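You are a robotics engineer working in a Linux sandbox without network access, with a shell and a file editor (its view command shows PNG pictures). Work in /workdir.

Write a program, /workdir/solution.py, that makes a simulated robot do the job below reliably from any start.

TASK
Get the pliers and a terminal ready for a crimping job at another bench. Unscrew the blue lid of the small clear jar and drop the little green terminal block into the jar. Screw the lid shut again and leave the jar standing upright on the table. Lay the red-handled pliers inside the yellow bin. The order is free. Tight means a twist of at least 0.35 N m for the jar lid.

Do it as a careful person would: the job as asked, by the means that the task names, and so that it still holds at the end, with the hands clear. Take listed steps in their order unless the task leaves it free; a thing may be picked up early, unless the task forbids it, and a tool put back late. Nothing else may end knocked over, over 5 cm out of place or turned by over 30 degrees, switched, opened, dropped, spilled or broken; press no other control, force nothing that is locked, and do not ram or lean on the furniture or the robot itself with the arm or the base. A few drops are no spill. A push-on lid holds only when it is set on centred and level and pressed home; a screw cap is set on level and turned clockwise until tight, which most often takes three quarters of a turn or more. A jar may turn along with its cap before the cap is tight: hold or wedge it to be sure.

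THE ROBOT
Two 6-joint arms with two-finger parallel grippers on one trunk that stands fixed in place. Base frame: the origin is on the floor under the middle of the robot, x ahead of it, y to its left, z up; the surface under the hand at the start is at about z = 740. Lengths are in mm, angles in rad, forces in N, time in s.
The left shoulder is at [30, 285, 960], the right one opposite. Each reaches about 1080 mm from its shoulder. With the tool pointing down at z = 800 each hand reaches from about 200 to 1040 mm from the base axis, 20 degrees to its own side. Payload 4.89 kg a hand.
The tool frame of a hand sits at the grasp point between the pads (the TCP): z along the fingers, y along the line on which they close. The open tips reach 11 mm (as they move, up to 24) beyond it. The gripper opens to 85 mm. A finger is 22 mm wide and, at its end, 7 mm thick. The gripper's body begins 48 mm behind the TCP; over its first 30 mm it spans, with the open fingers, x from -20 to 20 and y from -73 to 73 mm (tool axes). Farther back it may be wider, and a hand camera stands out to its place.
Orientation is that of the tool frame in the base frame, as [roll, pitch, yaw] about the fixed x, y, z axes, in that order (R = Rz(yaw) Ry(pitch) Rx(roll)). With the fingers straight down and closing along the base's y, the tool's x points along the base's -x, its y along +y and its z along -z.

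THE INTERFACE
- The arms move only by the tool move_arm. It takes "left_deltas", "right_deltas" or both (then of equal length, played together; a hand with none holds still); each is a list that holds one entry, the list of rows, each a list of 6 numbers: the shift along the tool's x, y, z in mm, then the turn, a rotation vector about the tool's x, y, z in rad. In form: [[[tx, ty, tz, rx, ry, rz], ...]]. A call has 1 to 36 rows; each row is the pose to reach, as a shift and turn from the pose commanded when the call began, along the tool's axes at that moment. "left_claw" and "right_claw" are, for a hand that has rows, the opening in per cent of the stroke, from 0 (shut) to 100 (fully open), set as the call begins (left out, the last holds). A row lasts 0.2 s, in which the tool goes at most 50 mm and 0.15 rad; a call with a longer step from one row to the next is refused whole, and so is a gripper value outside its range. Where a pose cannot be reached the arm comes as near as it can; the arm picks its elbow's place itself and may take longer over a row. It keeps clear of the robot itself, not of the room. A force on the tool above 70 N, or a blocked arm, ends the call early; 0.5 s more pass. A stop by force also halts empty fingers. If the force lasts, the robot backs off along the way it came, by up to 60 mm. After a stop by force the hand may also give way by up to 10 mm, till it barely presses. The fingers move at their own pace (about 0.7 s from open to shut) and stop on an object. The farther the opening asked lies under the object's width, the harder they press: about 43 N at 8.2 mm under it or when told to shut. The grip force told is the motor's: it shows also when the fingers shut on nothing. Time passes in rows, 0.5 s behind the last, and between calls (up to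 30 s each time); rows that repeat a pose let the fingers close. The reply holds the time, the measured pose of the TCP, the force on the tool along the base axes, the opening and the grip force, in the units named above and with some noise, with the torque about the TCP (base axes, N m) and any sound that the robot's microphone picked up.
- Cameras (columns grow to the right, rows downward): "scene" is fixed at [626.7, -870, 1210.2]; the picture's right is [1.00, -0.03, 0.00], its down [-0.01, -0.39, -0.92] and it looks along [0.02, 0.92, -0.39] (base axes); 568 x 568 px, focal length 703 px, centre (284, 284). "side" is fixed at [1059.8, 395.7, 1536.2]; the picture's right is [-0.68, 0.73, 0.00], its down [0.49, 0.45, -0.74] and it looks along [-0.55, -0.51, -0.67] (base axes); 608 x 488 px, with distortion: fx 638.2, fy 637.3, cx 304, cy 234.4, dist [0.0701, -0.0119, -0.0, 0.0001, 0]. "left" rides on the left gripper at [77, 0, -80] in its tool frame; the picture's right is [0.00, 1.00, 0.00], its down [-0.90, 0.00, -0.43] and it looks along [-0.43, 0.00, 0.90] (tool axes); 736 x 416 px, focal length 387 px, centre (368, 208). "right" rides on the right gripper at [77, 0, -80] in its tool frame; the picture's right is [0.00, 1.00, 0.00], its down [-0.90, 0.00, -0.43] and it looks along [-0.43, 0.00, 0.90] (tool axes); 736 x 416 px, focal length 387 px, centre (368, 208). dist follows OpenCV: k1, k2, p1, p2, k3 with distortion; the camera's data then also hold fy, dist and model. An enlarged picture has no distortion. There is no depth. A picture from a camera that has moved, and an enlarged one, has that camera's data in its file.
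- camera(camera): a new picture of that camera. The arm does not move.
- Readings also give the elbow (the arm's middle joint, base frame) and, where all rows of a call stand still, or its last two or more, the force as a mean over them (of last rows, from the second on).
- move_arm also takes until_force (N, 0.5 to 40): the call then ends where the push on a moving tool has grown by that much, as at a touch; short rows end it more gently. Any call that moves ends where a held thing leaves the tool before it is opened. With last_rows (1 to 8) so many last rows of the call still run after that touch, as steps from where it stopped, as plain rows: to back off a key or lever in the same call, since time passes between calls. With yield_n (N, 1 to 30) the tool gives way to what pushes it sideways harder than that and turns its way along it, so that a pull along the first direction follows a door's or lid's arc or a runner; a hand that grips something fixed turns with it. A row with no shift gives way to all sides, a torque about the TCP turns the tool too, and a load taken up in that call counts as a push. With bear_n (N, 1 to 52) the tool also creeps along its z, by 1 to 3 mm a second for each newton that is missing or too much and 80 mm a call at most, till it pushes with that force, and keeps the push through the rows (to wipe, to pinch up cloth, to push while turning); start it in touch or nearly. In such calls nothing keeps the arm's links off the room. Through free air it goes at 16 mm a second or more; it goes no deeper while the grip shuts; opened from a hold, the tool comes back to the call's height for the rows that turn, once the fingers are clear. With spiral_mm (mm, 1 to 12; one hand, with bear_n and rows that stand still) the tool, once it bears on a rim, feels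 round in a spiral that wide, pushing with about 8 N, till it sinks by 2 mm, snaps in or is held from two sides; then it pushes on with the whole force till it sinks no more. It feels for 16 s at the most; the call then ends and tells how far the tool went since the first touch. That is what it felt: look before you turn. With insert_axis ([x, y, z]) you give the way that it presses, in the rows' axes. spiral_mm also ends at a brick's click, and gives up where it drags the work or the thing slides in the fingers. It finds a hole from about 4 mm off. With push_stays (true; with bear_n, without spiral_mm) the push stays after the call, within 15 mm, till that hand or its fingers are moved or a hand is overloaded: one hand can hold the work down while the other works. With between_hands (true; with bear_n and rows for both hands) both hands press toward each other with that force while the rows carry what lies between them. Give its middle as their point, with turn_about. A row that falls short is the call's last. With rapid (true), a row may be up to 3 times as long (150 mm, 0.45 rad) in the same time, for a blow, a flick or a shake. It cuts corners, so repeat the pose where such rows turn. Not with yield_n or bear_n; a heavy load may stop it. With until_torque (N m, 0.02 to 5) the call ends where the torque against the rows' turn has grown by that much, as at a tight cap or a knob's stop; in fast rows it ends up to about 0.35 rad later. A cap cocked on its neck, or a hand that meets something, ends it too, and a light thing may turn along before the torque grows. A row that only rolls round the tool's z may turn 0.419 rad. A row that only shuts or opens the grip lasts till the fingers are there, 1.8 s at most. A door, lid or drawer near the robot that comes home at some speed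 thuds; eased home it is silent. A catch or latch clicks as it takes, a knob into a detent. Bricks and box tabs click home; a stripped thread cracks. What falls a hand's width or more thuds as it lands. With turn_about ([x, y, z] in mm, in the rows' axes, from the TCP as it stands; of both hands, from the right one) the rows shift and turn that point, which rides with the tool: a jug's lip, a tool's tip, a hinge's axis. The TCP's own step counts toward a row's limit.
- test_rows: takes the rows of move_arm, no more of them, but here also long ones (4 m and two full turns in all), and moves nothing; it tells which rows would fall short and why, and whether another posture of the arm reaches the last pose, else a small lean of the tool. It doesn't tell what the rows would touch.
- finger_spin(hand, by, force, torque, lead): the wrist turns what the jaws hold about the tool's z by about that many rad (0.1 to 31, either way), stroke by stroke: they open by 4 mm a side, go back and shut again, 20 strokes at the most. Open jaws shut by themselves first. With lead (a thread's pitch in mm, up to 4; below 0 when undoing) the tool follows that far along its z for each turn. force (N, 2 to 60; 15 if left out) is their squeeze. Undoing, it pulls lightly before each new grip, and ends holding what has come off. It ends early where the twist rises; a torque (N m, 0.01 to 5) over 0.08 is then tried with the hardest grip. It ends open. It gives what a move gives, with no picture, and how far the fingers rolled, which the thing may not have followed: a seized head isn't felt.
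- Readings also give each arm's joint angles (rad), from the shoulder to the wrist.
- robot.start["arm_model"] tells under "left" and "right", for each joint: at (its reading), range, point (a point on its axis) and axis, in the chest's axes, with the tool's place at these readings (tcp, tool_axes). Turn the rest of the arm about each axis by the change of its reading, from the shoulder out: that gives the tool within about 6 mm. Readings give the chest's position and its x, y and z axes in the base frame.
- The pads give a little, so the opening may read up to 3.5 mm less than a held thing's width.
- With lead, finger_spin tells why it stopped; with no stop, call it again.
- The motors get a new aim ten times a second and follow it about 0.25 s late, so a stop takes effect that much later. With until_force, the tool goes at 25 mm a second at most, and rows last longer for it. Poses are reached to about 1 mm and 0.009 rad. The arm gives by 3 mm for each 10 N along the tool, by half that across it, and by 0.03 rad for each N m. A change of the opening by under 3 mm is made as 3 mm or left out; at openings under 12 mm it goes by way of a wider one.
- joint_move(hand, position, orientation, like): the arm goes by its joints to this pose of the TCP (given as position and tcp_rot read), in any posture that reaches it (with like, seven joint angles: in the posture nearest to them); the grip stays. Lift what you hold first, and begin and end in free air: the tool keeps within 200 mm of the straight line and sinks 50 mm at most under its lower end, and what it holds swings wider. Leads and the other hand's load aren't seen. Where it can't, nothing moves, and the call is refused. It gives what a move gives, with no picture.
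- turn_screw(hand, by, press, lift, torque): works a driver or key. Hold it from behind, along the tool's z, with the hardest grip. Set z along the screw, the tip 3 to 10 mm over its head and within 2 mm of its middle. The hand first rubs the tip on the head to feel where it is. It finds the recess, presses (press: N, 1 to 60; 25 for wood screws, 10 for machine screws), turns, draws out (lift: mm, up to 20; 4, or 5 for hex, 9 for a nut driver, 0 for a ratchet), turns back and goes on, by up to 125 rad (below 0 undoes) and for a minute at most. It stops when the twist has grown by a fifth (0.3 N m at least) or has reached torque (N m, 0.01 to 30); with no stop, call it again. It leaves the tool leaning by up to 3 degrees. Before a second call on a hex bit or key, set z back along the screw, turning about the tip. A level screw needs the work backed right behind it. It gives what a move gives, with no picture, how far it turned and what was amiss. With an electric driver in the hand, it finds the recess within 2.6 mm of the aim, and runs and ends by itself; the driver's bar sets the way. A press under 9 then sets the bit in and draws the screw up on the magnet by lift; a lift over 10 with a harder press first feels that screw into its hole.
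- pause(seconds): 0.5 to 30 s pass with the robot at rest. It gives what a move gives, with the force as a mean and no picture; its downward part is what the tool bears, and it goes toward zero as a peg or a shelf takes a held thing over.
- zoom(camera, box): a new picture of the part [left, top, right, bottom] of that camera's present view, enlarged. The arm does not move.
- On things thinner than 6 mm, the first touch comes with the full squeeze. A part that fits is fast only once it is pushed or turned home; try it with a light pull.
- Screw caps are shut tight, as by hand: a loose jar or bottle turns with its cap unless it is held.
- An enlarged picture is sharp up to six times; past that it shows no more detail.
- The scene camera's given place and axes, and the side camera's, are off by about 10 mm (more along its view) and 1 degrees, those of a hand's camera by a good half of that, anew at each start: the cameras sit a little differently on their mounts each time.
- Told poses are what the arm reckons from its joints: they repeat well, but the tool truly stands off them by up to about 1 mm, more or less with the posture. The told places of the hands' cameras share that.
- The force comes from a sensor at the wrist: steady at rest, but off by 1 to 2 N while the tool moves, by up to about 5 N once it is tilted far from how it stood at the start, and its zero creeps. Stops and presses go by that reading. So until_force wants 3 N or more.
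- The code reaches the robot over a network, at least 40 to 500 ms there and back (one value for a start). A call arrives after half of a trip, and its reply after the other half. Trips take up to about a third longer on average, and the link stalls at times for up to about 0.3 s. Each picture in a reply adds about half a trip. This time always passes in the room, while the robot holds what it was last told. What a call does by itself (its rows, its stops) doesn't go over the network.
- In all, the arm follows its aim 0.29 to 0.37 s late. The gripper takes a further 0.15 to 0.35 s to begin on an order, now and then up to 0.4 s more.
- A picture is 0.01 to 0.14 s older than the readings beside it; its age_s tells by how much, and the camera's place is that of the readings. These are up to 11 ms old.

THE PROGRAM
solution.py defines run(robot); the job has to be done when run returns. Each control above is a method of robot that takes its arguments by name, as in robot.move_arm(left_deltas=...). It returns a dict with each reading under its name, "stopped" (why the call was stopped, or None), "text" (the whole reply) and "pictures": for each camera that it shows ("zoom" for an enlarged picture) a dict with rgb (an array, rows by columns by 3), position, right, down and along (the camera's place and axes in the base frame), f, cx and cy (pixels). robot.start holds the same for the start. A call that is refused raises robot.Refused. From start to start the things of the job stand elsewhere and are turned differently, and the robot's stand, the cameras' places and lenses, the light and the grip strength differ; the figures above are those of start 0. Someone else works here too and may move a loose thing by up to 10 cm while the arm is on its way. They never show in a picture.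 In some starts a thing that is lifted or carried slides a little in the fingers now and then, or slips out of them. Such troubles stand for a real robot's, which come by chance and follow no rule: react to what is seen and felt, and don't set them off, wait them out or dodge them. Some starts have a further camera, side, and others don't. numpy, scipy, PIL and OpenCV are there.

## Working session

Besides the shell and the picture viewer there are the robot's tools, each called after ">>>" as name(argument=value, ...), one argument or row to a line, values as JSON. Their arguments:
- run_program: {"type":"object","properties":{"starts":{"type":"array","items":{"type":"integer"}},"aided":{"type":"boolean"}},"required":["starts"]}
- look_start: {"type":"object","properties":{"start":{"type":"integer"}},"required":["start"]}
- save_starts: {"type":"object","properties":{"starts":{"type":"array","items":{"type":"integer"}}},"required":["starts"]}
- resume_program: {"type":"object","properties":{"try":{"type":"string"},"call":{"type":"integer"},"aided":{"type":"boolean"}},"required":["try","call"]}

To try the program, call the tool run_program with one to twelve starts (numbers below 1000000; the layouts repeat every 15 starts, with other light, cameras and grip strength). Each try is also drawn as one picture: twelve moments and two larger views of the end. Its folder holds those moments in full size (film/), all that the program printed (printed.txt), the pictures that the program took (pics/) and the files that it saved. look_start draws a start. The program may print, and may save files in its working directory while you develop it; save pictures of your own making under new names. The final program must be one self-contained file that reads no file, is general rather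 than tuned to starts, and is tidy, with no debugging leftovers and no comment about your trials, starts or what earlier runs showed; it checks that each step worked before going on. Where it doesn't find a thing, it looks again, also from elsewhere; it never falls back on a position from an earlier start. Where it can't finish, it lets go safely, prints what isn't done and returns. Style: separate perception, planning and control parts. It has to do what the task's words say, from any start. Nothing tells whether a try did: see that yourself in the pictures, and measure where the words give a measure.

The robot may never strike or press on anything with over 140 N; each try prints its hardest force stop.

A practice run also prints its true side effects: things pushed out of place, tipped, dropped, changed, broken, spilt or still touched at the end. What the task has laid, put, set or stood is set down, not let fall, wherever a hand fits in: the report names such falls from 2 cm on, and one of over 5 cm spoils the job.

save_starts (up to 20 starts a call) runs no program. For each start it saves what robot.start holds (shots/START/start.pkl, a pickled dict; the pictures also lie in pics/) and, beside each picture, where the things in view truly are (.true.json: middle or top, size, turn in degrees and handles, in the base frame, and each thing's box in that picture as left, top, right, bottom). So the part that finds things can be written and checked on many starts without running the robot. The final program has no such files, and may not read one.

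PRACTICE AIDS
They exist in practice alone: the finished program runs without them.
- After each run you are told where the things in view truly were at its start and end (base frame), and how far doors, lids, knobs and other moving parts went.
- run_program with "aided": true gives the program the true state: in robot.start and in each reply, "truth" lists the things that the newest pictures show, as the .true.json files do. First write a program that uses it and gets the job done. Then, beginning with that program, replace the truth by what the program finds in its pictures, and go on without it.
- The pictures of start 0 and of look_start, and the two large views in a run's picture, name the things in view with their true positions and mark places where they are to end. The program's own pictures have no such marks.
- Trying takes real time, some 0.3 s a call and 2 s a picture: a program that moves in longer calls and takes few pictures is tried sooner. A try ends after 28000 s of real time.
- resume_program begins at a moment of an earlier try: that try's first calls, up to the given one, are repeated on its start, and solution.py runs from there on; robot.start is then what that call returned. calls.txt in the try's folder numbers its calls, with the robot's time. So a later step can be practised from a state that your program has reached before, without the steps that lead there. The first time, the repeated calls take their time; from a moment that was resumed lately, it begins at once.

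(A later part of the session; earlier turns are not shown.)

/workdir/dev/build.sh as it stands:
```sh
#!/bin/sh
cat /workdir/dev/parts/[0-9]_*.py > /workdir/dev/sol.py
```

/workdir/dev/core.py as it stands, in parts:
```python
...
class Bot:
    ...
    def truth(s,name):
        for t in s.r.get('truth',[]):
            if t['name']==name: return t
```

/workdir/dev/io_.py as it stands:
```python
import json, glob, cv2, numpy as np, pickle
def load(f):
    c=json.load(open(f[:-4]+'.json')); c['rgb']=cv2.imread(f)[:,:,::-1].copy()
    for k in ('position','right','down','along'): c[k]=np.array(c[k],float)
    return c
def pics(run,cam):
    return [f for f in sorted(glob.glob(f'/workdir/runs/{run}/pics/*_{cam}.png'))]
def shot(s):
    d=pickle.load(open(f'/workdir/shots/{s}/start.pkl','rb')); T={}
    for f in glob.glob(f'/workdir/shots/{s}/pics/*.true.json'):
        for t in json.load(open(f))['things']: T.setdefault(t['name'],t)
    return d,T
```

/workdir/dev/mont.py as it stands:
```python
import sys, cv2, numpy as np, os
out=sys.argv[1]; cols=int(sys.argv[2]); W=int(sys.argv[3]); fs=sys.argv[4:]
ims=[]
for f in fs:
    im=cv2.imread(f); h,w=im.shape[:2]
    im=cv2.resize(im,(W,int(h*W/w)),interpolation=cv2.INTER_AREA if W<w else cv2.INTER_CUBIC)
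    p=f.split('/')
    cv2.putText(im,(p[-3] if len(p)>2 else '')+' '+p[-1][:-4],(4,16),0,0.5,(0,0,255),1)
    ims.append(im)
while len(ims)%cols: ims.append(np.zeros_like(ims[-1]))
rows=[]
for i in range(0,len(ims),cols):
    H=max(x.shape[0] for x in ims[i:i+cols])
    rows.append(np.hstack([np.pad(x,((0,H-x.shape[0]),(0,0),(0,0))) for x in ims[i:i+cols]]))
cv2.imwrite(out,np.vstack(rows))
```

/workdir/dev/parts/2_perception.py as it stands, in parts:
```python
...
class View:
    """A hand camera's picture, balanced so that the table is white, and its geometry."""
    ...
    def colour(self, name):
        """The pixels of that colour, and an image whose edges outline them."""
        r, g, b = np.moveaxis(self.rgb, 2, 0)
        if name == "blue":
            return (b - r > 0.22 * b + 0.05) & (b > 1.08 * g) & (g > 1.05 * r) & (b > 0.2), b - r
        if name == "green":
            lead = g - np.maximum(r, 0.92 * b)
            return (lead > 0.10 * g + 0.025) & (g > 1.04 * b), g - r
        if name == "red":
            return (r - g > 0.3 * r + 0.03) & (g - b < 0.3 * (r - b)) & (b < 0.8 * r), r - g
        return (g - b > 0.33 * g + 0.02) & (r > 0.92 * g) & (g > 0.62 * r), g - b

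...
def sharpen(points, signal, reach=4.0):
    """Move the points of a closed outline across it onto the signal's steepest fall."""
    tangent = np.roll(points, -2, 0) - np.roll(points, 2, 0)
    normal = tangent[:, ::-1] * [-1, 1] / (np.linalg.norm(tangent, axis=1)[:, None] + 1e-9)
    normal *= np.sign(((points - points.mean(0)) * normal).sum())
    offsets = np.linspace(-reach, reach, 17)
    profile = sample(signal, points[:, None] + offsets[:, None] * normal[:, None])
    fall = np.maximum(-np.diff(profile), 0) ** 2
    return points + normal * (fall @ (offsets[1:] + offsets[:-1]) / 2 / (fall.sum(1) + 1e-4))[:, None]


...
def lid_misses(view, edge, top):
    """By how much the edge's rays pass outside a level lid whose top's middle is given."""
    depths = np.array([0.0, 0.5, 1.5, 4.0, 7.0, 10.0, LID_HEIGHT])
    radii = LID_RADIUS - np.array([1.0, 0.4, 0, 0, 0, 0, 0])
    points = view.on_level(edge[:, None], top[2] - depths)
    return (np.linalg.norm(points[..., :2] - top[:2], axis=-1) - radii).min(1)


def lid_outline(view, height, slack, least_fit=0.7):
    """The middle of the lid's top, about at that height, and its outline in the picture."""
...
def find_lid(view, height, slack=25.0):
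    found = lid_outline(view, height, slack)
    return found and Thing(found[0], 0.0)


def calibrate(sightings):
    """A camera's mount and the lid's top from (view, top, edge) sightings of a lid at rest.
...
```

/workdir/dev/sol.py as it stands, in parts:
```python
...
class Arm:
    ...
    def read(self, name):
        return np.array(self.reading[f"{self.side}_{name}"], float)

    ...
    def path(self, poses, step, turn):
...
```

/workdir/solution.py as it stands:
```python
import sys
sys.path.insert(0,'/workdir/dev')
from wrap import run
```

```bash
cd /workdir; cat > dev/lg.sh <<'E'
#!/bin/sh
# usage: lg.sh run from to
grep -v "test_rows.*every row" /workdir/runs/$1/log.txt | awk -v a=$2 -v b=$3 '$1 ~ /^[0-9]+$/ {n=$1} n>=a && n<=b' | sed -E "s/(left|right) joints allow[^]]*]//; s/travel>move/tm/; s/ camera (left|right) .*/ \1/; s/[{}']//g; s/(\.[0-9][0-9])[0-9]+/\1/g; s/np.float64//g; s/Thing\(place=//; s/, /,/g; s/ +/ /g; s/until_//" | cut -c1-${4:-170}
E
chmod +x dev/lg.sh; dev/lg.sh 010_start0 192 300 | grep -v "look \(left\|right\)$"; ls -la --time-style=full-iso runs/010_start0/solution.py runs/010_start0/calls.txt
```

```text
192 load_jar>open_jar>unscrew>move left t=389.3 [650.9,-0.1,825.9] h=134.8 l=0.2 F=[-4.4,1.4,1.1] T=[0.04,0.03,-0.03] gap=60.8 
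 * jar lid [652.0,-1.0,810.0] -155.0 0
193 load_jar>open_jar>unscrew>grip left left_claw: 88.23 t=392.4 [649.9,0.3,825.9] h=134.8 l=0.2 F=[-0.4,0.1,0.0] T=[-0.01,-0.04,-0.01] gap=75.7 
 * parts jar [650.0,0.0,775.0] -91.0 0
 * jar lid [651.0,0.0,810.0] -155.0 0
194 load_jar>open_jar>unscrew>move left t=395.8 [653.0,-0.6,825.5] h=60.7 l=0.2 F=[-0.1,0.5,0.1] T=[-0.09,0.0,-0.01] gap=75.7 
195 load_jar>open_jar>unscrew>grip left left_claw: 0.0 t=398.1 [652.2,0.0,825.6] h=60.7 l=0.1 F=[-3.3,1.7,0.7] T=[-0.04,0.08,-0.01] gap=61.1 
 * parts jar [651.0,-1.0,775.0] -91.0 0
 * jar lid [652.0,-1.0,810.0] -156.0 0
196 load_jar>open_jar>unscrew>move left t=402.6 [650.8,-0.0,826.8] h=134.5 l=0.3 F=[-3.1,1.6,-0.3] T=[-0.09,0.11,0.0] gap=61.1 
 * jar lid [652.0,-1.0,811.0] -82.0 1
197 load_jar>open_jar>move left t=405.4 [652.4,-0.7,845.2] h=134.5 l=0.5 F=[0.1,0.4,-0.6] T=[-0.05,0.02,-0.02] gap=61.1 
 * parts jar [650.0,0.0,775.0] -91.0 0
 * jar lid [653.0,-2.0,830.0] -82.0 1
198 load_jar>open_jar>move left force: 6 t=408.1 [640.4,-2.7,845.1] h=134.5 l=0.6 F=[0.4,0.3,-0.2] T=[-0.03,0.05,-0.01] gap=61.1 
 * jar lid [641.0,-3.0,830.0] -82.0 1
199 set_down>carry>tm left t=410.9 [520.5,11.8,931.1] h=137.5 l=0.2 F=[0.1,0.0,-0.1] T=[0.0,0.01,0.0] gap=60.8 
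 * jar lid [521.0,11.0,916.0] -74.0 0
200 open_jar>set_down>touch>move left force: 6.0 t=418.8 [519.8,11.7,771.8] h=137.5 l=0.4 F=[-0.2,0.3,0.1] T=[-0.05,-0.02,0.0] gap=60.8 
 * jar lid [521.0,11.0,757.0] -74.0 1
201 open_jar>set_down>touch>move left force: 4.0 t=421.8 [519.7,11.6,760.8] h=137.8 l=0.1 F=[0.1,0.4,0.8] T=[-0.06,-0.02,0.01] gap=60.8 stopped in row 11 (left hand): the
 * jar lid [521.0,11.0,746.0] -74.0 0
202 load_jar>open_jar>set_down>grip left left_claw: 84.47 t=424.2 [519.6,11.6,760.8] h=137.8 l=0.1 F=[-0.2,0.4,0.6] T=[-0.06,-0.02,0.0] gap=71.5 
203 open_jar>set_down>rise>move left t=426.2 [519.8,11.6,781.4] h=137.8 l=0.1 F=[0.1,0.3,-0.6] T=[-0.05,0.04,-0.01] gap=71.5 
204 open_jar>set_down>rise>move left t=428.9 [519.9,11.7,930.0] h=137.8 l=0.1 F=[-0.2,0.5,0.0] T=[-0.09,-0.02,-0.02] gap=71.5 
206 confirm>look_at>tm left t=431.9 [545.2,-150.9,927.9] h=130.5 l=21.9 F=[-0.8,1.1,0.1] T=[-0.17,-0.06,0.01] gap=71.5 
 = find_terminal ([ 511.71,-109.79, 740.74]),yaw=(1.57))
210 take>pick>tm left t=437.1 [511.5,-109.9,931.2] h=90.2 l=0.1 F=[0.4,-0.1,-0.2] T=[0.02,0.05,-0.01] gap=71.5 
211 fill_jar>take>pick>grip left left_claw: 32.94 t=439.6 [511.6,-109.9,931.1] h=90.2 l=0.2 F=[0.4,0.0,-0.1] T=[0.0,0.05,-0.01] gap=27.6 
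212 take>pick>touch>move left force: 8 t=444.6 [512.0,-109.8,841.6] h=90.2 l=0.3 F=[0.0,0.2,0.3] T=[-0.04,0.01,0.0] gap=27.6 
213 take>pick>touch>move left force: 6 t=448.7 [512.2,-110.1,821.5] h=90.2 l=0.2 F=[0.0,0.1,0.2] T=[-0.04,0.0,0.0] gap=27.6 
 = find_terminal ([ 512.3 ,-109.61, 740.74]),yaw=(1.56))
216 fill_jar>take>pick>move left t=451.5 [512.1,-109.4,821.2] h=89.4 l=0.1 F=[0.3,0.5,0.0] T=[-0.08,0.05,-0.01] gap=27.6 
217 take>pick>touch>move left force: 6.0 t=454.8 [512.0,-109.5,776.4] h=89.4 l=0.1 F=[-0.1,0.6,0.5] T=[-0.11,-0.01,0.0] gap=27.6 
218 take>pick>touch>move left force: 4.0 t=457.8 [512.8,-109.9,763.9] h=89.4 l=0.1 F=[-0.2,0.4,1.0] T=[-0.08,-0.03,0.0] gap=27.6 stopped in row 11 (left hand): the force 
219 fill_jar>take>pick>move left t=459.5 [512.9,-109.7,766.1] h=89.4 l=0.1 F=[-0.3,0.7,-0.2] T=[-0.13,-0.05,0.0] gap=27.6 
220 fill_jar>take>pick>grip left left_claw: 0.0 t=461.9 [512.9,-109.7,766.1] h=89.4 l=0.1 F=[-0.1,0.3,-0.1] T=[-0.06,-0.02,0.0] gap=8.1 
 * terminal block [513.0,-110.0,745.0] 89.0 0
221 take>pick>rise>move left t=464.0 [512.8,-109.7,785.7] h=89.4 l=0.1 F=[-0.1,0.5,-0.4] T=[-0.09,-0.01,0.0] gap=8.1 
 * terminal block [513.0,-110.0,765.0] 89.0 0
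222 take>pick>rise>move left t=466.6 [512.6,-109.7,931.0] h=89.4 l=0.1 F=[-0.1,0.2,-0.5] T=[-0.04,-0.01,-0.01] gap=8.1 
 * terminal block [513.0,-110.0,910.0] 89.0 0
223 fill_jar>carry>tm left t=469.7 [651.1,0.3,930.9] h=147.5 l=0.1 F=[-0.5,0.5,0.1] T=[-0.09,-0.06,-0.01] gap=8.1 
 * terminal block [651.0,0.0,910.0] 147.0 0
224 load_jar>fill_jar>touch>move left force: 6.0 t=475.4 [650.8,0.1,827.0] h=147.9 l=0.1 F=[0.0,0.1,0.4] T=[-0.02,0.0,0.0] gap=8.1 
 * terminal block [651.0,0.0,806.0] 148.0 0
225 load_jar>fill_jar>touch>move left force: 4.0 t=479.4 [651.5,-0.2,807.8] h=147.4 l=0.1 F=[-0.1,0.4,0.2] T=[-0.06,0.01,-0.01] gap=8.1 
 * terminal block [652.0,0.0,787.0] 147.0 0
226 load_jar>fill_jar>grip left left_claw: 17.76 t=481.6 [651.5,-0.2,807.8] h=147.4 l=0.1 F=[-0.1,0.4,0.1] T=[-0.07,-0.01,0.0] gap=14.8 
 * terminal block [652.0,0.0,749.0] 147.0 0
227 load_jar>fill_jar>rise>move left t=483.8 [651.3,-0.3,827.5] h=147.4 l=0.1 F=[0.0,0.4,-0.5] T=[-0.07,0.01,-0.03] gap=14.8 
228 load_jar>fill_jar>rise>move left t=486.2 [651.0,0.1,931.0] h=147.4 l=0.1 F=[-0.1,0.8,-0.5] T=[-0.12,-0.02,-0.01] gap=14.8 
229 load_jar>fill_jar>grip left left_claw: 100.0 t=488.9 [651.0,0.1,930.9] h=147.4 l=0.1 F=[0.0,0.6,-0.3] T=[-0.11,0.0,-0.01] gap=85.3 
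231 jar_is_filled>look_at>tm left t=493.1 [658.0,-51.7,914.4] h=98.0 l=21.8 F=[-0.7,1.6,0.2] T=[-0.21,-0.06,-0.04] gap=85.3 
 * terminal block [651.0,0.0,749.0] 147.0 0
234 confirm>look_at>tm left t=497.9 [560.4,-24.3,927.7] h=138.0 l=22.3 F=[-0.5,1.2,0.1] T=[-0.18,-0.04,0.02] gap=85.3 
 * terminal block [652.0,0.0,749.0] 147.0 0
 = find_lid ([521.28, 10.67,754.03]),yaw=0.0)
238 take>pick>tm left t=502.0 [520.8,10.7,931.3] h=150.3 l=0.1 F=[0.0,0.4,0.0] T=[-0.07,0.0,-0.01] gap=85.3 
 * terminal block [651.0,0.0,749.0] 147.0 0
239 close_jar>take>pick>grip left left_claw: 95.29 t=504.2 [520.8,10.6,931.3] h=150.3 l=0.1 F=[0.2,0.2,0.1] T=[-0.04,0.04,0.0] gap=81.1 
 * terminal block [652.0,0.0,749.0] 147.0 0
240 take>pick>touch>move left force: 8 t=509.5 [521.9,10.5,834.9] h=149.8 l=0.1 F=[-0.2,0.6,0.2] T=[-0.1,-0.01,0.01] gap=81.1 
241 take>pick>touch>move left force: 6 t=513.6 [521.6,10.3,815.6] h=149.8 l=0.1 F=[-0.3,0.2,0.4] T=[-0.05,-0.04,0.0] gap=81.1 
 = find_lid ([522.07, 10.51,751.76]),yaw=0.0)
244 close_jar>take>pick>move left t=516.2 [521.6,10.4,815.7] h=150.3 l=0.4 F=[-0.3,0.2,0.1] T=[-0.06,-0.04,-0.01] gap=81.1 
245 take>pick>touch>move left force: 6.0 t=519.4 [522.1,11.0,770.6] h=149.8 l=0.3 F=[0.1,0.2,0.5] T=[-0.02,0.02,0.0] gap=81.1 
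246 take>pick>touch>move left force: 4.0 t=523.3 [522.3,10.7,752.4] h=150.1 l=0.0 F=[-0.2,0.7,0.7] T=[-0.15,-0.03,0.01] gap=81.1 stopped in row 15 (left hand): the force 
247 close_jar>take>pick>move left t=524.9 [522.1,10.8,759.5] h=150.1 l=0.1 F=[-0.2,0.4,-0.3] T=[-0.07,-0.02,-0.02] gap=81.1 
248 close_jar>take>pick>grip left left_claw: 0.0 t=527.4 [522.0,10.8,759.6] h=150.1 l=0.1 F=[0.0,0.3,-0.3] T=[-0.04,0.02,-0.01] gap=60.8 
249 take>pick>rise>move left t=529.4 [522.0,10.9,779.5] h=150.1 l=0.1 F=[-0.3,0.6,-0.4] T=[-0.1,-0.06,-0.02] gap=60.8 
 * jar lid [521.0,11.0,766.0] -74.0 0
250 take>pick>rise>move left t=532.3 [522.1,10.9,931.2] h=150.1 l=0.1 F=[0.0,0.3,-1.0] T=[-0.05,0.01,-0.02] gap=60.8 
 * terminal block [651.0,0.0,749.0] 147.0 0
 * jar lid [521.0,11.0,918.0] -74.0 0
251 seat_lid>carry>tm left t=535.1 [651.6,0.5,877.1] h=134.7 l=0.2 F=[-0.3,0.3,-0.2] T=[-0.05,-0.03,0.0] gap=60.8 
 * jar lid [651.0,1.0,863.0] -90.0 0
252 load_jar>close_jar>seat_lid>move left t=537.0 [650.8,-0.3,850.7] h=134.7 l=0.4 F=[0.0,0.5,0.2] T=[-0.09,0.01,0.0] gap=60.8 
 * terminal block [652.0,0.0,749.0] 147.0 0
 * jar lid [650.0,1.0,837.0] -90.0 0
 = find_lid None
 >>> close_jar: the lid is not where it should be
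254 load_jar>empty_hands>rise>move left t=539.6 [650.8,-0.4,870.4] h=134.7 l=0.4 F=[0.2,0.2,-0.2] T=[-0.03,0.04,-0.03] gap=60.8 
 * jar lid [650.0,1.0,857.0] -90.0 0
255 load_jar>empty_hands>rise>move left t=541.7 [650.5,0.1,930.9] h=134.7 l=0.4 F=[-0.1,0.4,-0.8] T=[-0.05,0.0,-0.02] gap=60.8 
 * terminal block [651.0,0.0,749.0] 147.0 0
 * jar lid [650.0,1.0,917.0] -90.0 0
 * terminal block [652.0,0.0,749.0] 147.0 0
257 confirm>look_at>tm left t=544.7 [561.7,-25.0,927.3] h=138.5 l=21.8 F=[-0.8,1.2,0.4] T=[-0.17,-0.09,0.02] gap=60.8 
 * jar lid [557.0,-21.0,915.0] -88.0 22
 = find_lid None
260 search>look_at>tm left t=547.9 [565.5,-27.6,1037.6] h=138.5 l=21.8 F=[-0.6,1.3,-1.1] T=[-0.16,0.02,0.0] gap=60.8 
 * jar lid [561.0,-23.0,1025.0] -88.0 22
 = find_lid None
262 search>look_at>first_reached>can_reach test_rows left left hand would fall short: row 1 (row 1: joint 3 at its end (1 is at the shoulder); short by 206.0 mm and 0.0
263 search>look_at>first_reached>can_reach test_rows left left hand would fall short: row 1 (row 1: joint 3 at its end (1 is at the shoulder); short by 192.0 mm and 0.4
264 search>look_at>first_reached>can_reach test_rows left left hand would fall short: row 1,2 (row 1: joint 3 at its end (1 is at the shoulder); short by 48.0 mm and 0
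265 search>look_at>first_reached>can_reach test_rows left left hand would fall short: row 1 (row 1: joint 3 at its end (1 is at the shoulder); short by 118.0 mm and 0.1
266 search>look_at>first_reached>can_reach test_rows left left hand would fall short: row 1 (row 1: joint 3 at its end (1 is at the shoulder); short by 116.0 mm and 0.3
267 search>look_at>first_reached>can_reach test_rows left left hand would fall short: row 2 (row 2: joint 3 at its end (1 is at the shoulder); short by 111.0 mm and 0.3
269 search>look_at>tm left t=553.5 [677.3,-160.6,1036.8] h=136.7 l=0.5 F=[-0.5,0.5,-0.5] T=[-0.1,-0.06,-0.01] gap=60.1 
 * jar lid [677.0,-160.0,1023.0] -92.0 0
 = find_lid None
272 search>look_at>tm left t=558.1 [636.0,242.8,1037.0] h=162.8 l=21.9 F=[-0.8,0.6,-0.3] T=[-0.09,-0.07,0.0] gap=60.1 
 * jar lid [633.0,244.0,1031.0] -70.0 23
 * jar lid [633.0,244.0,1031.0] -70.0 22
 = find_lid None
274 search>look_at>first_reached>can_reach test_rows left left hand would fall short: row 2 (row 2: joint 3 at its end (1 is at the shoulder); short by 32.0 mm and 0.03
276 search>look_at>tm left t=562.7 [597.5,-128.6,1037.6] h=171.6 l=22.1 F=[-0.8,0.7,-0.2] T=[-0.1,-0.08,0.02] gap=60.1 
 * jar lid [596.0,-128.0,1034.0] -62.0 23
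 = find_lid None
278 search>look_at>first_reached>can_reach test_rows left left hand would fall short: row 1 (row 1: joint 3 at its end (1 is at the shoulder); short by 233.0 mm and 0.3
279 search>look_at>first_reached>can_reach test_rows left left hand would fall short: row 1 (row 1: joint 3 at its end (1 is at the shoulder); short by 240.0 mm and 0.2
280 search>look_at>first_reached>can_reach test_rows left left hand would fall short: row 1,2 (row 1: joint 3 at its end (1 is at the shoulder); short by 91.0 mm and 0
281 search>look_at>first_reached>can_reach test_rows left left hand would fall short: row 1 (row 1: joint 3 at its end (1 is at the shoulder); short by 100.0 mm and 0.1
282 search>look_at>first_reached>can_reach test_rows left left hand would fall short: row 1 (row 1: joint 3 at its end (1 is at the shoulder); short by 23.0 mm and 0.03
284 search>look_at>tm left t=569.4 [776.1,6.8,1042.3] h=110.0 l=9.6 F=[-0.6,1.1,-0.3] T=[-0.18,-0.04,-0.01] gap=59.5 
 * jar lid [776.0,7.0,1046.0] -122.0 11
285 search>look_at>tm left t=570.7 [776.1,6.8,1042.2] h=110.0 l=9.6 F=[-0.6,1.0,-0.5] T=[-0.15,-0.05,-0.01] gap=59.5 left hand out of reach,approached as far as the arm c
 = find_lid None
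287 search>look_at>first_reached>can_reach test_rows left left hand would fall short: row 1,2 (row 1: joint 3 at its end (1 is at the shoulder); short by 218.0 mm and 
288 search>look_at>first_reached>can_reach test_rows left left hand would fall short: row 1,2 (row 1: joint 3 at its end (1 is at the shoulder); short by 205.0 mm and 
289 search>look_at>first_reached>can_reach test_rows left left hand would fall short: row 1,2 (row 1: joint 3 at its end (1 is at the shoulder); short by 227.0 mm and 
290 search>look_at>first_reached>can_reach test_rows left left hand would fall short: row 1,2 (row 1: joint 3 at its end (1 is at the shoulder); short by 190.0 mm and 
291 search>look_at>first_reached>can_reach test_rows left left hand would fall short: row 1,2 (row 1: joint 3 at its end (1 is at the shoulder); short by 192.0 mm and 
292 search>look_at>first_reached>can_reach test_rows left left hand would fall short: row 1,2 (row 1: joint 3 at its end (1 is at the shoulder); short by 179.0 mm and 
293 search>look_at>first_reached>can_reach test_rows left left hand would fall short: row 1 (row 1: joint 3 at its end (1 is at the shoulder); short by 199.0 mm and 0.1
294 search>look_at>first_reached>can_reach test_rows left left hand would fall short: row 1,2 (row 1: joint 3 at its end (1 is at the shoulder); short by 22.0 mm and 0
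295 search>look_at>first_reached>can_reach test_rows left left hand would fall short: row 1 (row 1: joint 3 at its end (1 is at the shoulder); short by 255.0 mm and 0.3
296 search>look_at>first_reached>can_reach test_rows left left hand would fall short: row 1 (row 1: the arm would meet the other arm; short by 20.0 mm and 0.03 rad; no
297 search>look_at>first_reached>can_reach test_rows left left hand would fall short: row 2 (row 2: the arm would meet the other arm; short by 139.0 mm and 0.31 rad; n
299 search>look_at>tm left t=578.7 [613.2,-247.7,1014.4] h=83.7 l=15.3 F=[0.1,0.0,-0.3] T=[-0.02,0.0,-0.01] gap=59.5 
 * jar lid [614.0,-246.0,1017.0] -148.0 14
300 search>look_at>tm left t=580.4 [614.5,-248.7,1011.5] h=84.2 l=14.8 F=[0.1,-0.1,-0.1] T=[0.0,0.02,-0.01] gap=59.5 
 * jar lid [615.0,-247.0,1015.0] -148.0 14
-rw-r--r-- 1 agent agent 17998 1970-01-01 00:00:00.000000000 +0000 runs/010_start0/calls.txt
-rw-r--r-- 1 agent agent    66 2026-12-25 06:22:24.399373417 +0000 runs/010_start0/solution.py
```

```bash
cd /workdir; P=runs/010_start0/pics; python3 dev/mont.py dev/a.png 3 650 $P/096_right.png $P/108_right.png $P/111_right.png $P/123_right.png $P/162_right.png $P/177_left.png $P/232_left.png $P/253_left.png $P/258_left.png
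```

```text
[ WARN:0@0.014] global loadsave.cpp:275 findDecoder imread_('runs/010_start0/pics/096_right.png'): can't open/read file: check file path/integrity
Traceback (most recent call last):
  File "/workdir/dev/mont.py", line 5, in <module>
    im=cv2.imread(f); h,w=im.shape[:2]
                          ^^^^^^^^
AttributeError: 'NoneType' object has no attribute 'shape'
```

View /workdir/dev/a.png

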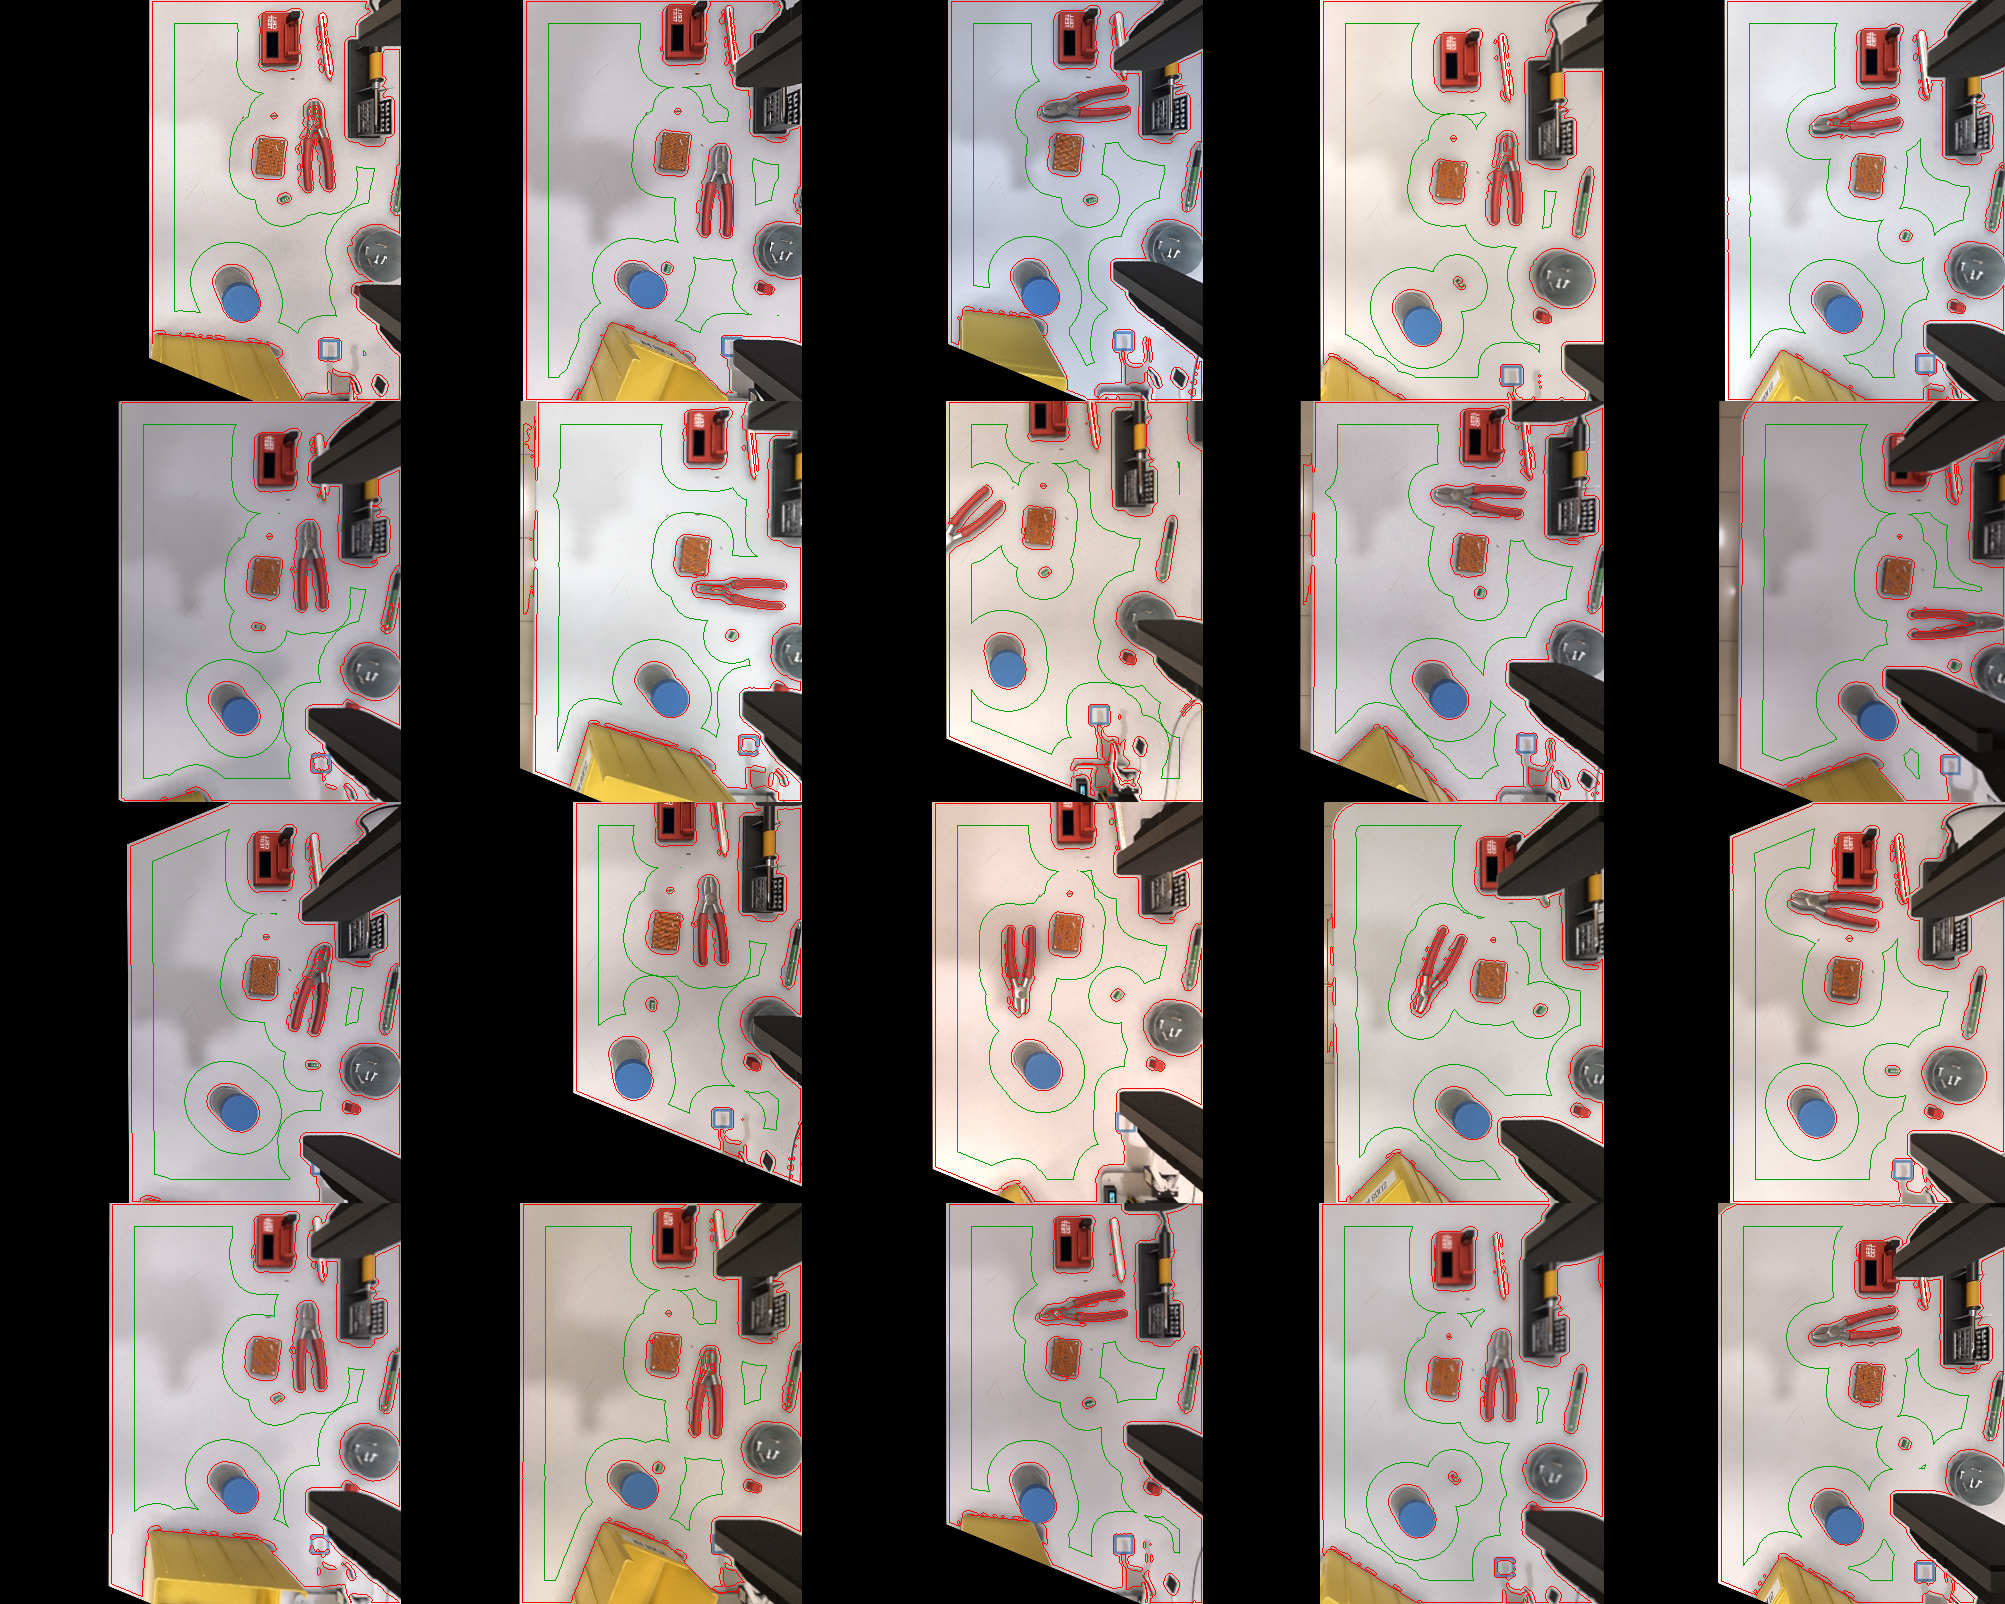

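```bash
cd /workdir; ls runs/010_start0/pics/*.png | xargs -n1 basename | head -48 | tr '\n' ' '; grep -c . runs/010_start0/calls.txt; grep camera runs/010_start0/calls.txt | head -48 | awk '{printf "%s ",$1}'; ls -la --time-style=full-iso runs/010_start0/ | head
```

```text
000_left.png 000_right.png 000_scene.png 000_side.png 005_right.png 010_right.png 014_right.png 018_right.png 021_right.png 025_right.png 028_right.png 032_right.png 037_right.png 041_right.png 047_left.png 050_left.png 055_left.png 059_left.png 062_left.png 066_left.png 070_left.png 074_left.png 077_left.png 084_right.png 091_left.png 095_left.png 099_left.png 104_right.png 108_right.png 118_right.png 133_right.png 136_right.png 150_right.png 153_right.png 157_right.png 161_right.png 169_right.png 190_right.png 195_right.png 203_left.png 207_left.png 211_left.png 221_left.png 246_left.png 253_left.png 273_left.png 276_left.png 284_left.png 852
4 8 11 14 17 20 23 26 30 33 37 40 44 47 50 53 56 59 62 67 73 77 80 84 88 96 108 111 123 126 129 133 140 158 162 169 173 177 185 207 214 232 235 242 253 258 261 270 total 1176
drwxr-xr-x  4 agent agent   4096 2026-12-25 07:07:45.343708812 +0000 .
drwxr-xr-x 14 agent agent   4096 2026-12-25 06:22:24.391708812 +0000 ..
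-rw-r--r--  1 agent agent  17998 1970-01-01 00:00:00.000000000 +0000 calls.txt
drwxr-xr-x  2 agent agent   4096 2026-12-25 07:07:45.095708812 +0000 film
-rw-r--r--  1 agent agent 995950 1970-01-01 00:00:00.000000000 +0000 film.png
-rw-r--r--  1 agent agent 144751 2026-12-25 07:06:49.991708812 +0000 log.txt
drwxr-xr-x  2 agent agent  12288 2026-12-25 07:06:49.910035531 +0000 pics
-rw-r--r--  1 agent agent   2012 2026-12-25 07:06:49.995708812 +0000 printed.txt
-rw-r--r--  1 agent agent     66 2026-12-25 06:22:24.399373417 +0000 solution.pyxargs: basename: terminated by signal 13
```

```bash
cd /workdir; cat >> dev/io_.py <<'E'
def pic_of(run,call):
    calls=[int(l.split()[0]) for l in open(f'/workdir/runs/{run}/calls.txt') if 'camera' in l.split()]
    F=[f for f in sorted(glob.glob(f'/workdir/runs/{run}/pics/*.png'),key=lambda f:int(f.split('/')[-1].split('_')[0])) if not f.split('/')[-1].startswith('000_')]
    return F[calls.index(call)]
E
cat > dev/show.py <<'E'
import sys, subprocess
sys.path.insert(0,'/workdir/dev')
from io_ import *
fs=[]
for a in sys.argv[1:]:
    if 'start' in a: run=a
    else: fs.append(pic_of(run,int(a)))
c=2 if len(fs)<=4 else 3
subprocess.run(['python3','/workdir/dev/mont.py','/workdir/dev/a.png',str(c),'736' if c==2 else '620']+fs)
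E
python3 dev/show.py 010_start0 96 108 111 123 162 177 232 253 258
```

```text
(no output)
```

View /workdir/dev/a.png

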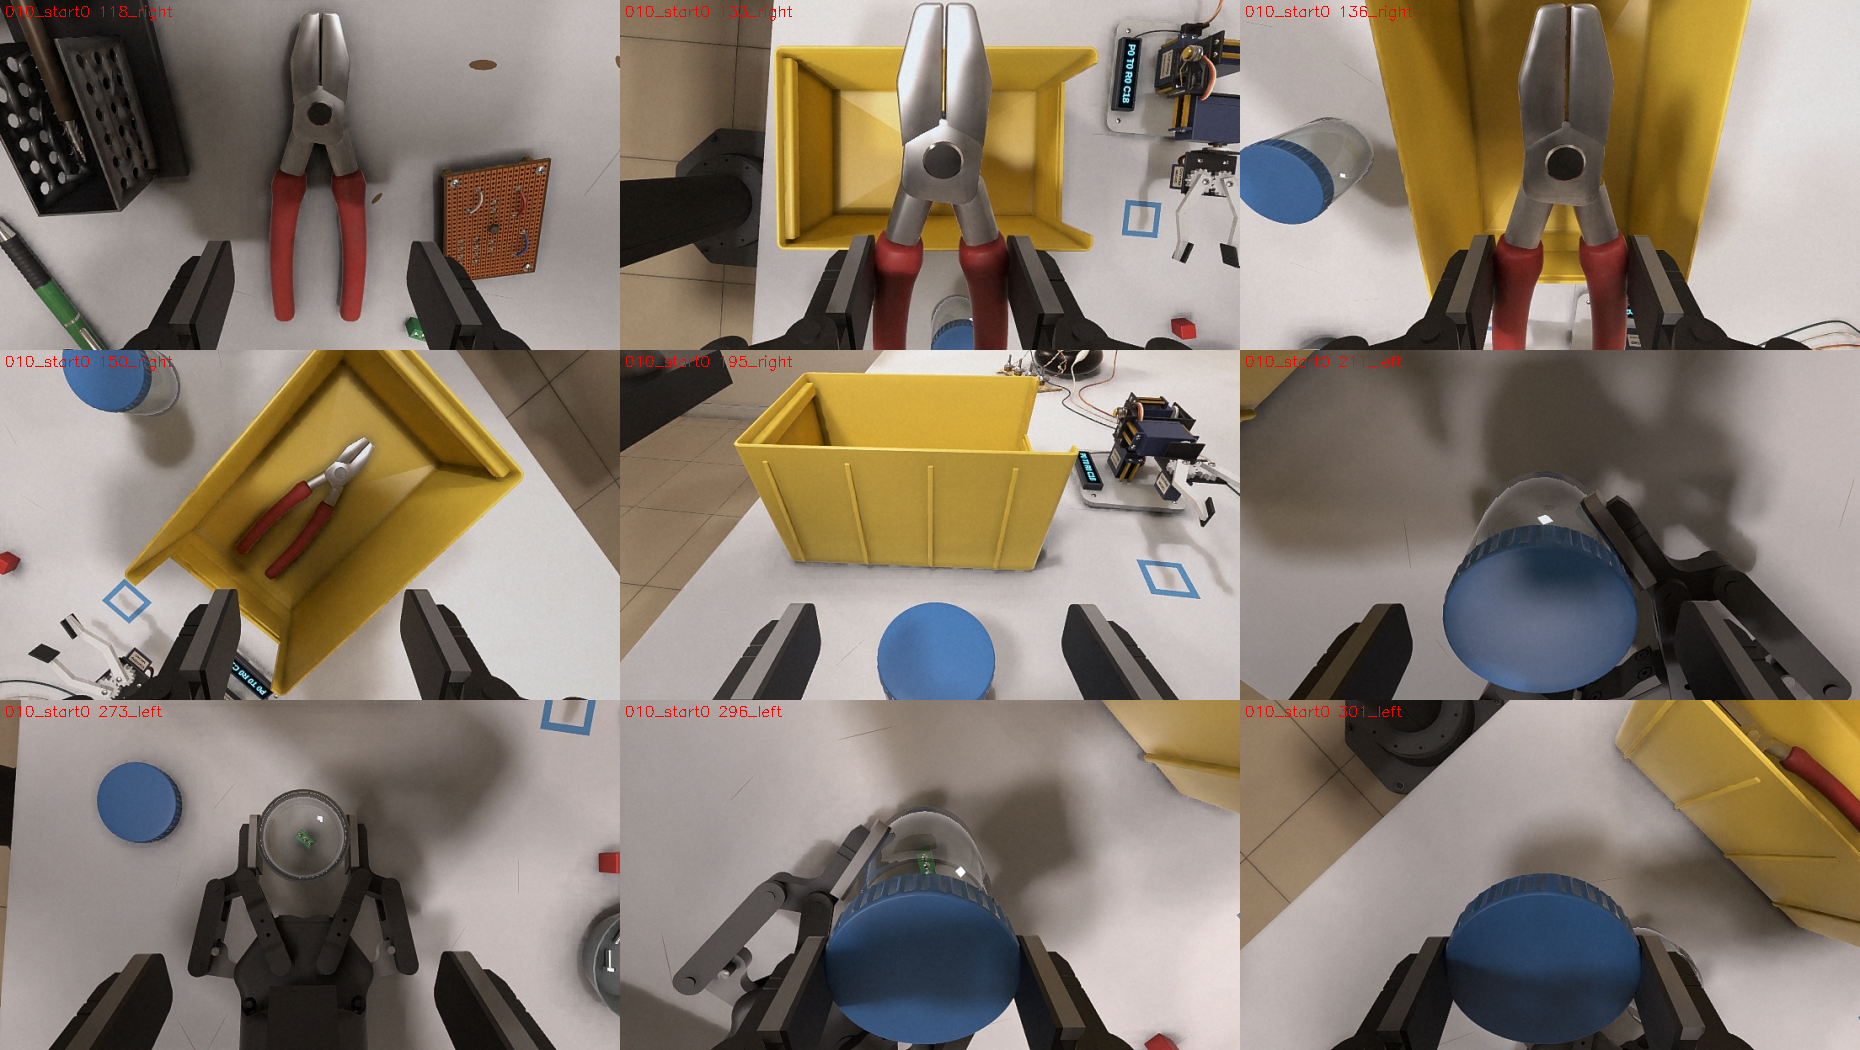

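```bash
cd /workdir/dev; python3 - <<'E'
p='parts/2_perception.py'; s=open(p).read()
s=s.replace("(b - r > 0.22 * b + 0.05) & (b > 1.08 * g) & (g > 1.05 * r) & (b > 0.2), b - r","(b - r > 0.18 * b + 0.03) & (b > 1.06 * g) & (g > 1.03 * r), b - r")
s=s.replace("(fall.sum(1) + 1e-4)","(fall.sum(1) + 1e-6)")
open(p,'w').write(s)
E
./build.sh; cat > t_lid.py <<'E'
from io_ import *; from sol import *
np.set_printoptions(precision=2,suppress=True,linewidth=200)
run='010_start0'; m=np.array([ 2.07, -1.24, 12.48, -5.61,  5.67,  5.53]); ims=[]
for c,z in ((173,813),(177,813),(185,813),(242,752),(253,841),(232,752)):
    p=load(pic_of(run,c)); v=View(p,m); o=lid_outline(v,z,25); im=p['rgb'][:,:,::-1].copy()
    cv2.drawContours(im,cv2.findContours(np.uint8(v.colour('blue')[0]),cv2.RETR_LIST,cv2.CHAIN_APPROX_NONE)[0],-1,(0,255,255),1)
    if o:
        ms=lid_misses(v,o[1],o[0]); print(c,o[0],np.percentile(abs(ms),[50,80,95]))
        for q,e in zip(o[1],ms): cv2.circle(im,tuple(int(round(a)) for a in q),1,(0,255,0) if abs(e)<.4 else (0,0,255),-1)
    ims.append(im[:,100:640])
cv2.imwrite('a.png',np.vstack([np.hstack(ims[i:i+3]) for i in (0,3)]))
for s in (0,1,2,5):
    run=f'007_start{s}'; T=json.load(open(f'../runs/{run}/truth.json')); lid=np.r_[T['parts jar']['centre'][:2],813]
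    for h in ('right','left'):
        vs=[View(load(f)) for f in pics(run,h)[:8]]
        S=[(v,*o) for v in vs if (o:=lid_outline(v,813,50))]
        m,top,w=calibrate(S); print(s,h,len(S),m,top-lid,round(w,2))
for s in range(20):
    d,T=shot(s); lid=np.r_[T['parts jar']['centre'][:2],813]
    print(s,[(np.round(o.place-lid) if (o:=find_lid(View(d['pictures'][h]),813,45)) else None) for h in ('left','right')])
E
python3 t_lid.py
```

```text
173 [651.59   0.22 813.84] [0.22 1.52 3.19]
177 [652.02   0.1  813.65] [0.09 0.26 1.39]
185 [650.79   0.33 815.18] [0.08 0.22 1.29]
242 [521.55  10.86 752.46] [0.21 0.79 2.51]
253 [650.58   0.88 843.48] [0.16 1.11 5.26]
232 [518.61  10.86 748.21] [0.43 0.86 1.63]
0 right 8 [-3.17 -1.45  2.67 15.55 -6.55  0.23] [0.2  1.24 1.11] 0.26
0 left 7 [ 1.54 -0.7  12.47 -4.3   6.99  6.96] [ 0.76 -0.27  0.27] 0.38
1 right 8 [-1.9   1.14  6.57 24.94 -2.69  8.12] [-0.25 -1.5   0.78] 0.27
1 left 8 [-2.92  2.06  4.7   1.32 -0.75  3.27] [-0.81 -0.4  -0.29] 0.66
2 right 8 [ 0.25  1.79 -3.28  2.39 -2.97  3.31] [-0.04 -0.45  1.1 ] 0.26
2 left 8 [  2.24  -2.62 -18.49   4.07  -1.03  -2.17] [-0.07  0.1   0.52] 0.94
5 right 8 [-2.15  1.61 -1.69  3.22 10.75  7.36] [ 0.54 -0.59  0.54] 0.58
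5 left 8 [  2.53   4.77 -13.79   3.16  -3.2   -9.22] [-0.35 -0.63  0.85] 0.23
0 [array([-4., -6., 11.]), array([6., 8., 7.])]
1 [array([ 1., -2., -5.]), array([6., 2., 9.])]
2 [array([ 18.,  -8., -26.]), array([-0., -0., -1.])]
3 [array([12., -2., -0.]), array([ 8.,  8., 12.])]
4 [array([  5.,  -4., -10.]), array([-0., -2., -3.])]
5 [array([  2.,  -2., -17.]), array([  4.,   0., -12.])]
6 [array([-1., -9.,  3.]), array([ 3.,  7., -3.])]
7 [array([  7.,  -6., -18.]), array([-2., -2., -4.])]
8 [array([-6., -5., -7.]), array([2., 2., 0.])]
9 [array([  7., -11.,  -6.]), array([ 3., -2., -6.])]
10 [array([  5.,   2., -10.]), array([-1., -2., -4.])]
11 [array([  7.,  -8., -16.]), array([-1.,  2., -2.])]
12 [array([-10.,  -5.,   3.]), array([ 3., 10., -4.])]
13 [array([ 5., -2., -2.]), array([-1.,  4., -3.])]
14 [array([ 2., -5., 11.]), array([ 1.,  1., -0.])]
15 [array([ 1., -6.,  7.]), array([  4.,   7., -13.])]
16 [None, array([-1.,  1., -6.])]
17 [array([  6., -12.,  -5.]), array([-1.,  2., -3.])]
18 [array([-4., -1.,  2.]), array([ 6., -0., -5.])]
19 [array([  9., -13., -13.]), array([-3.,  4., -1.])]
```

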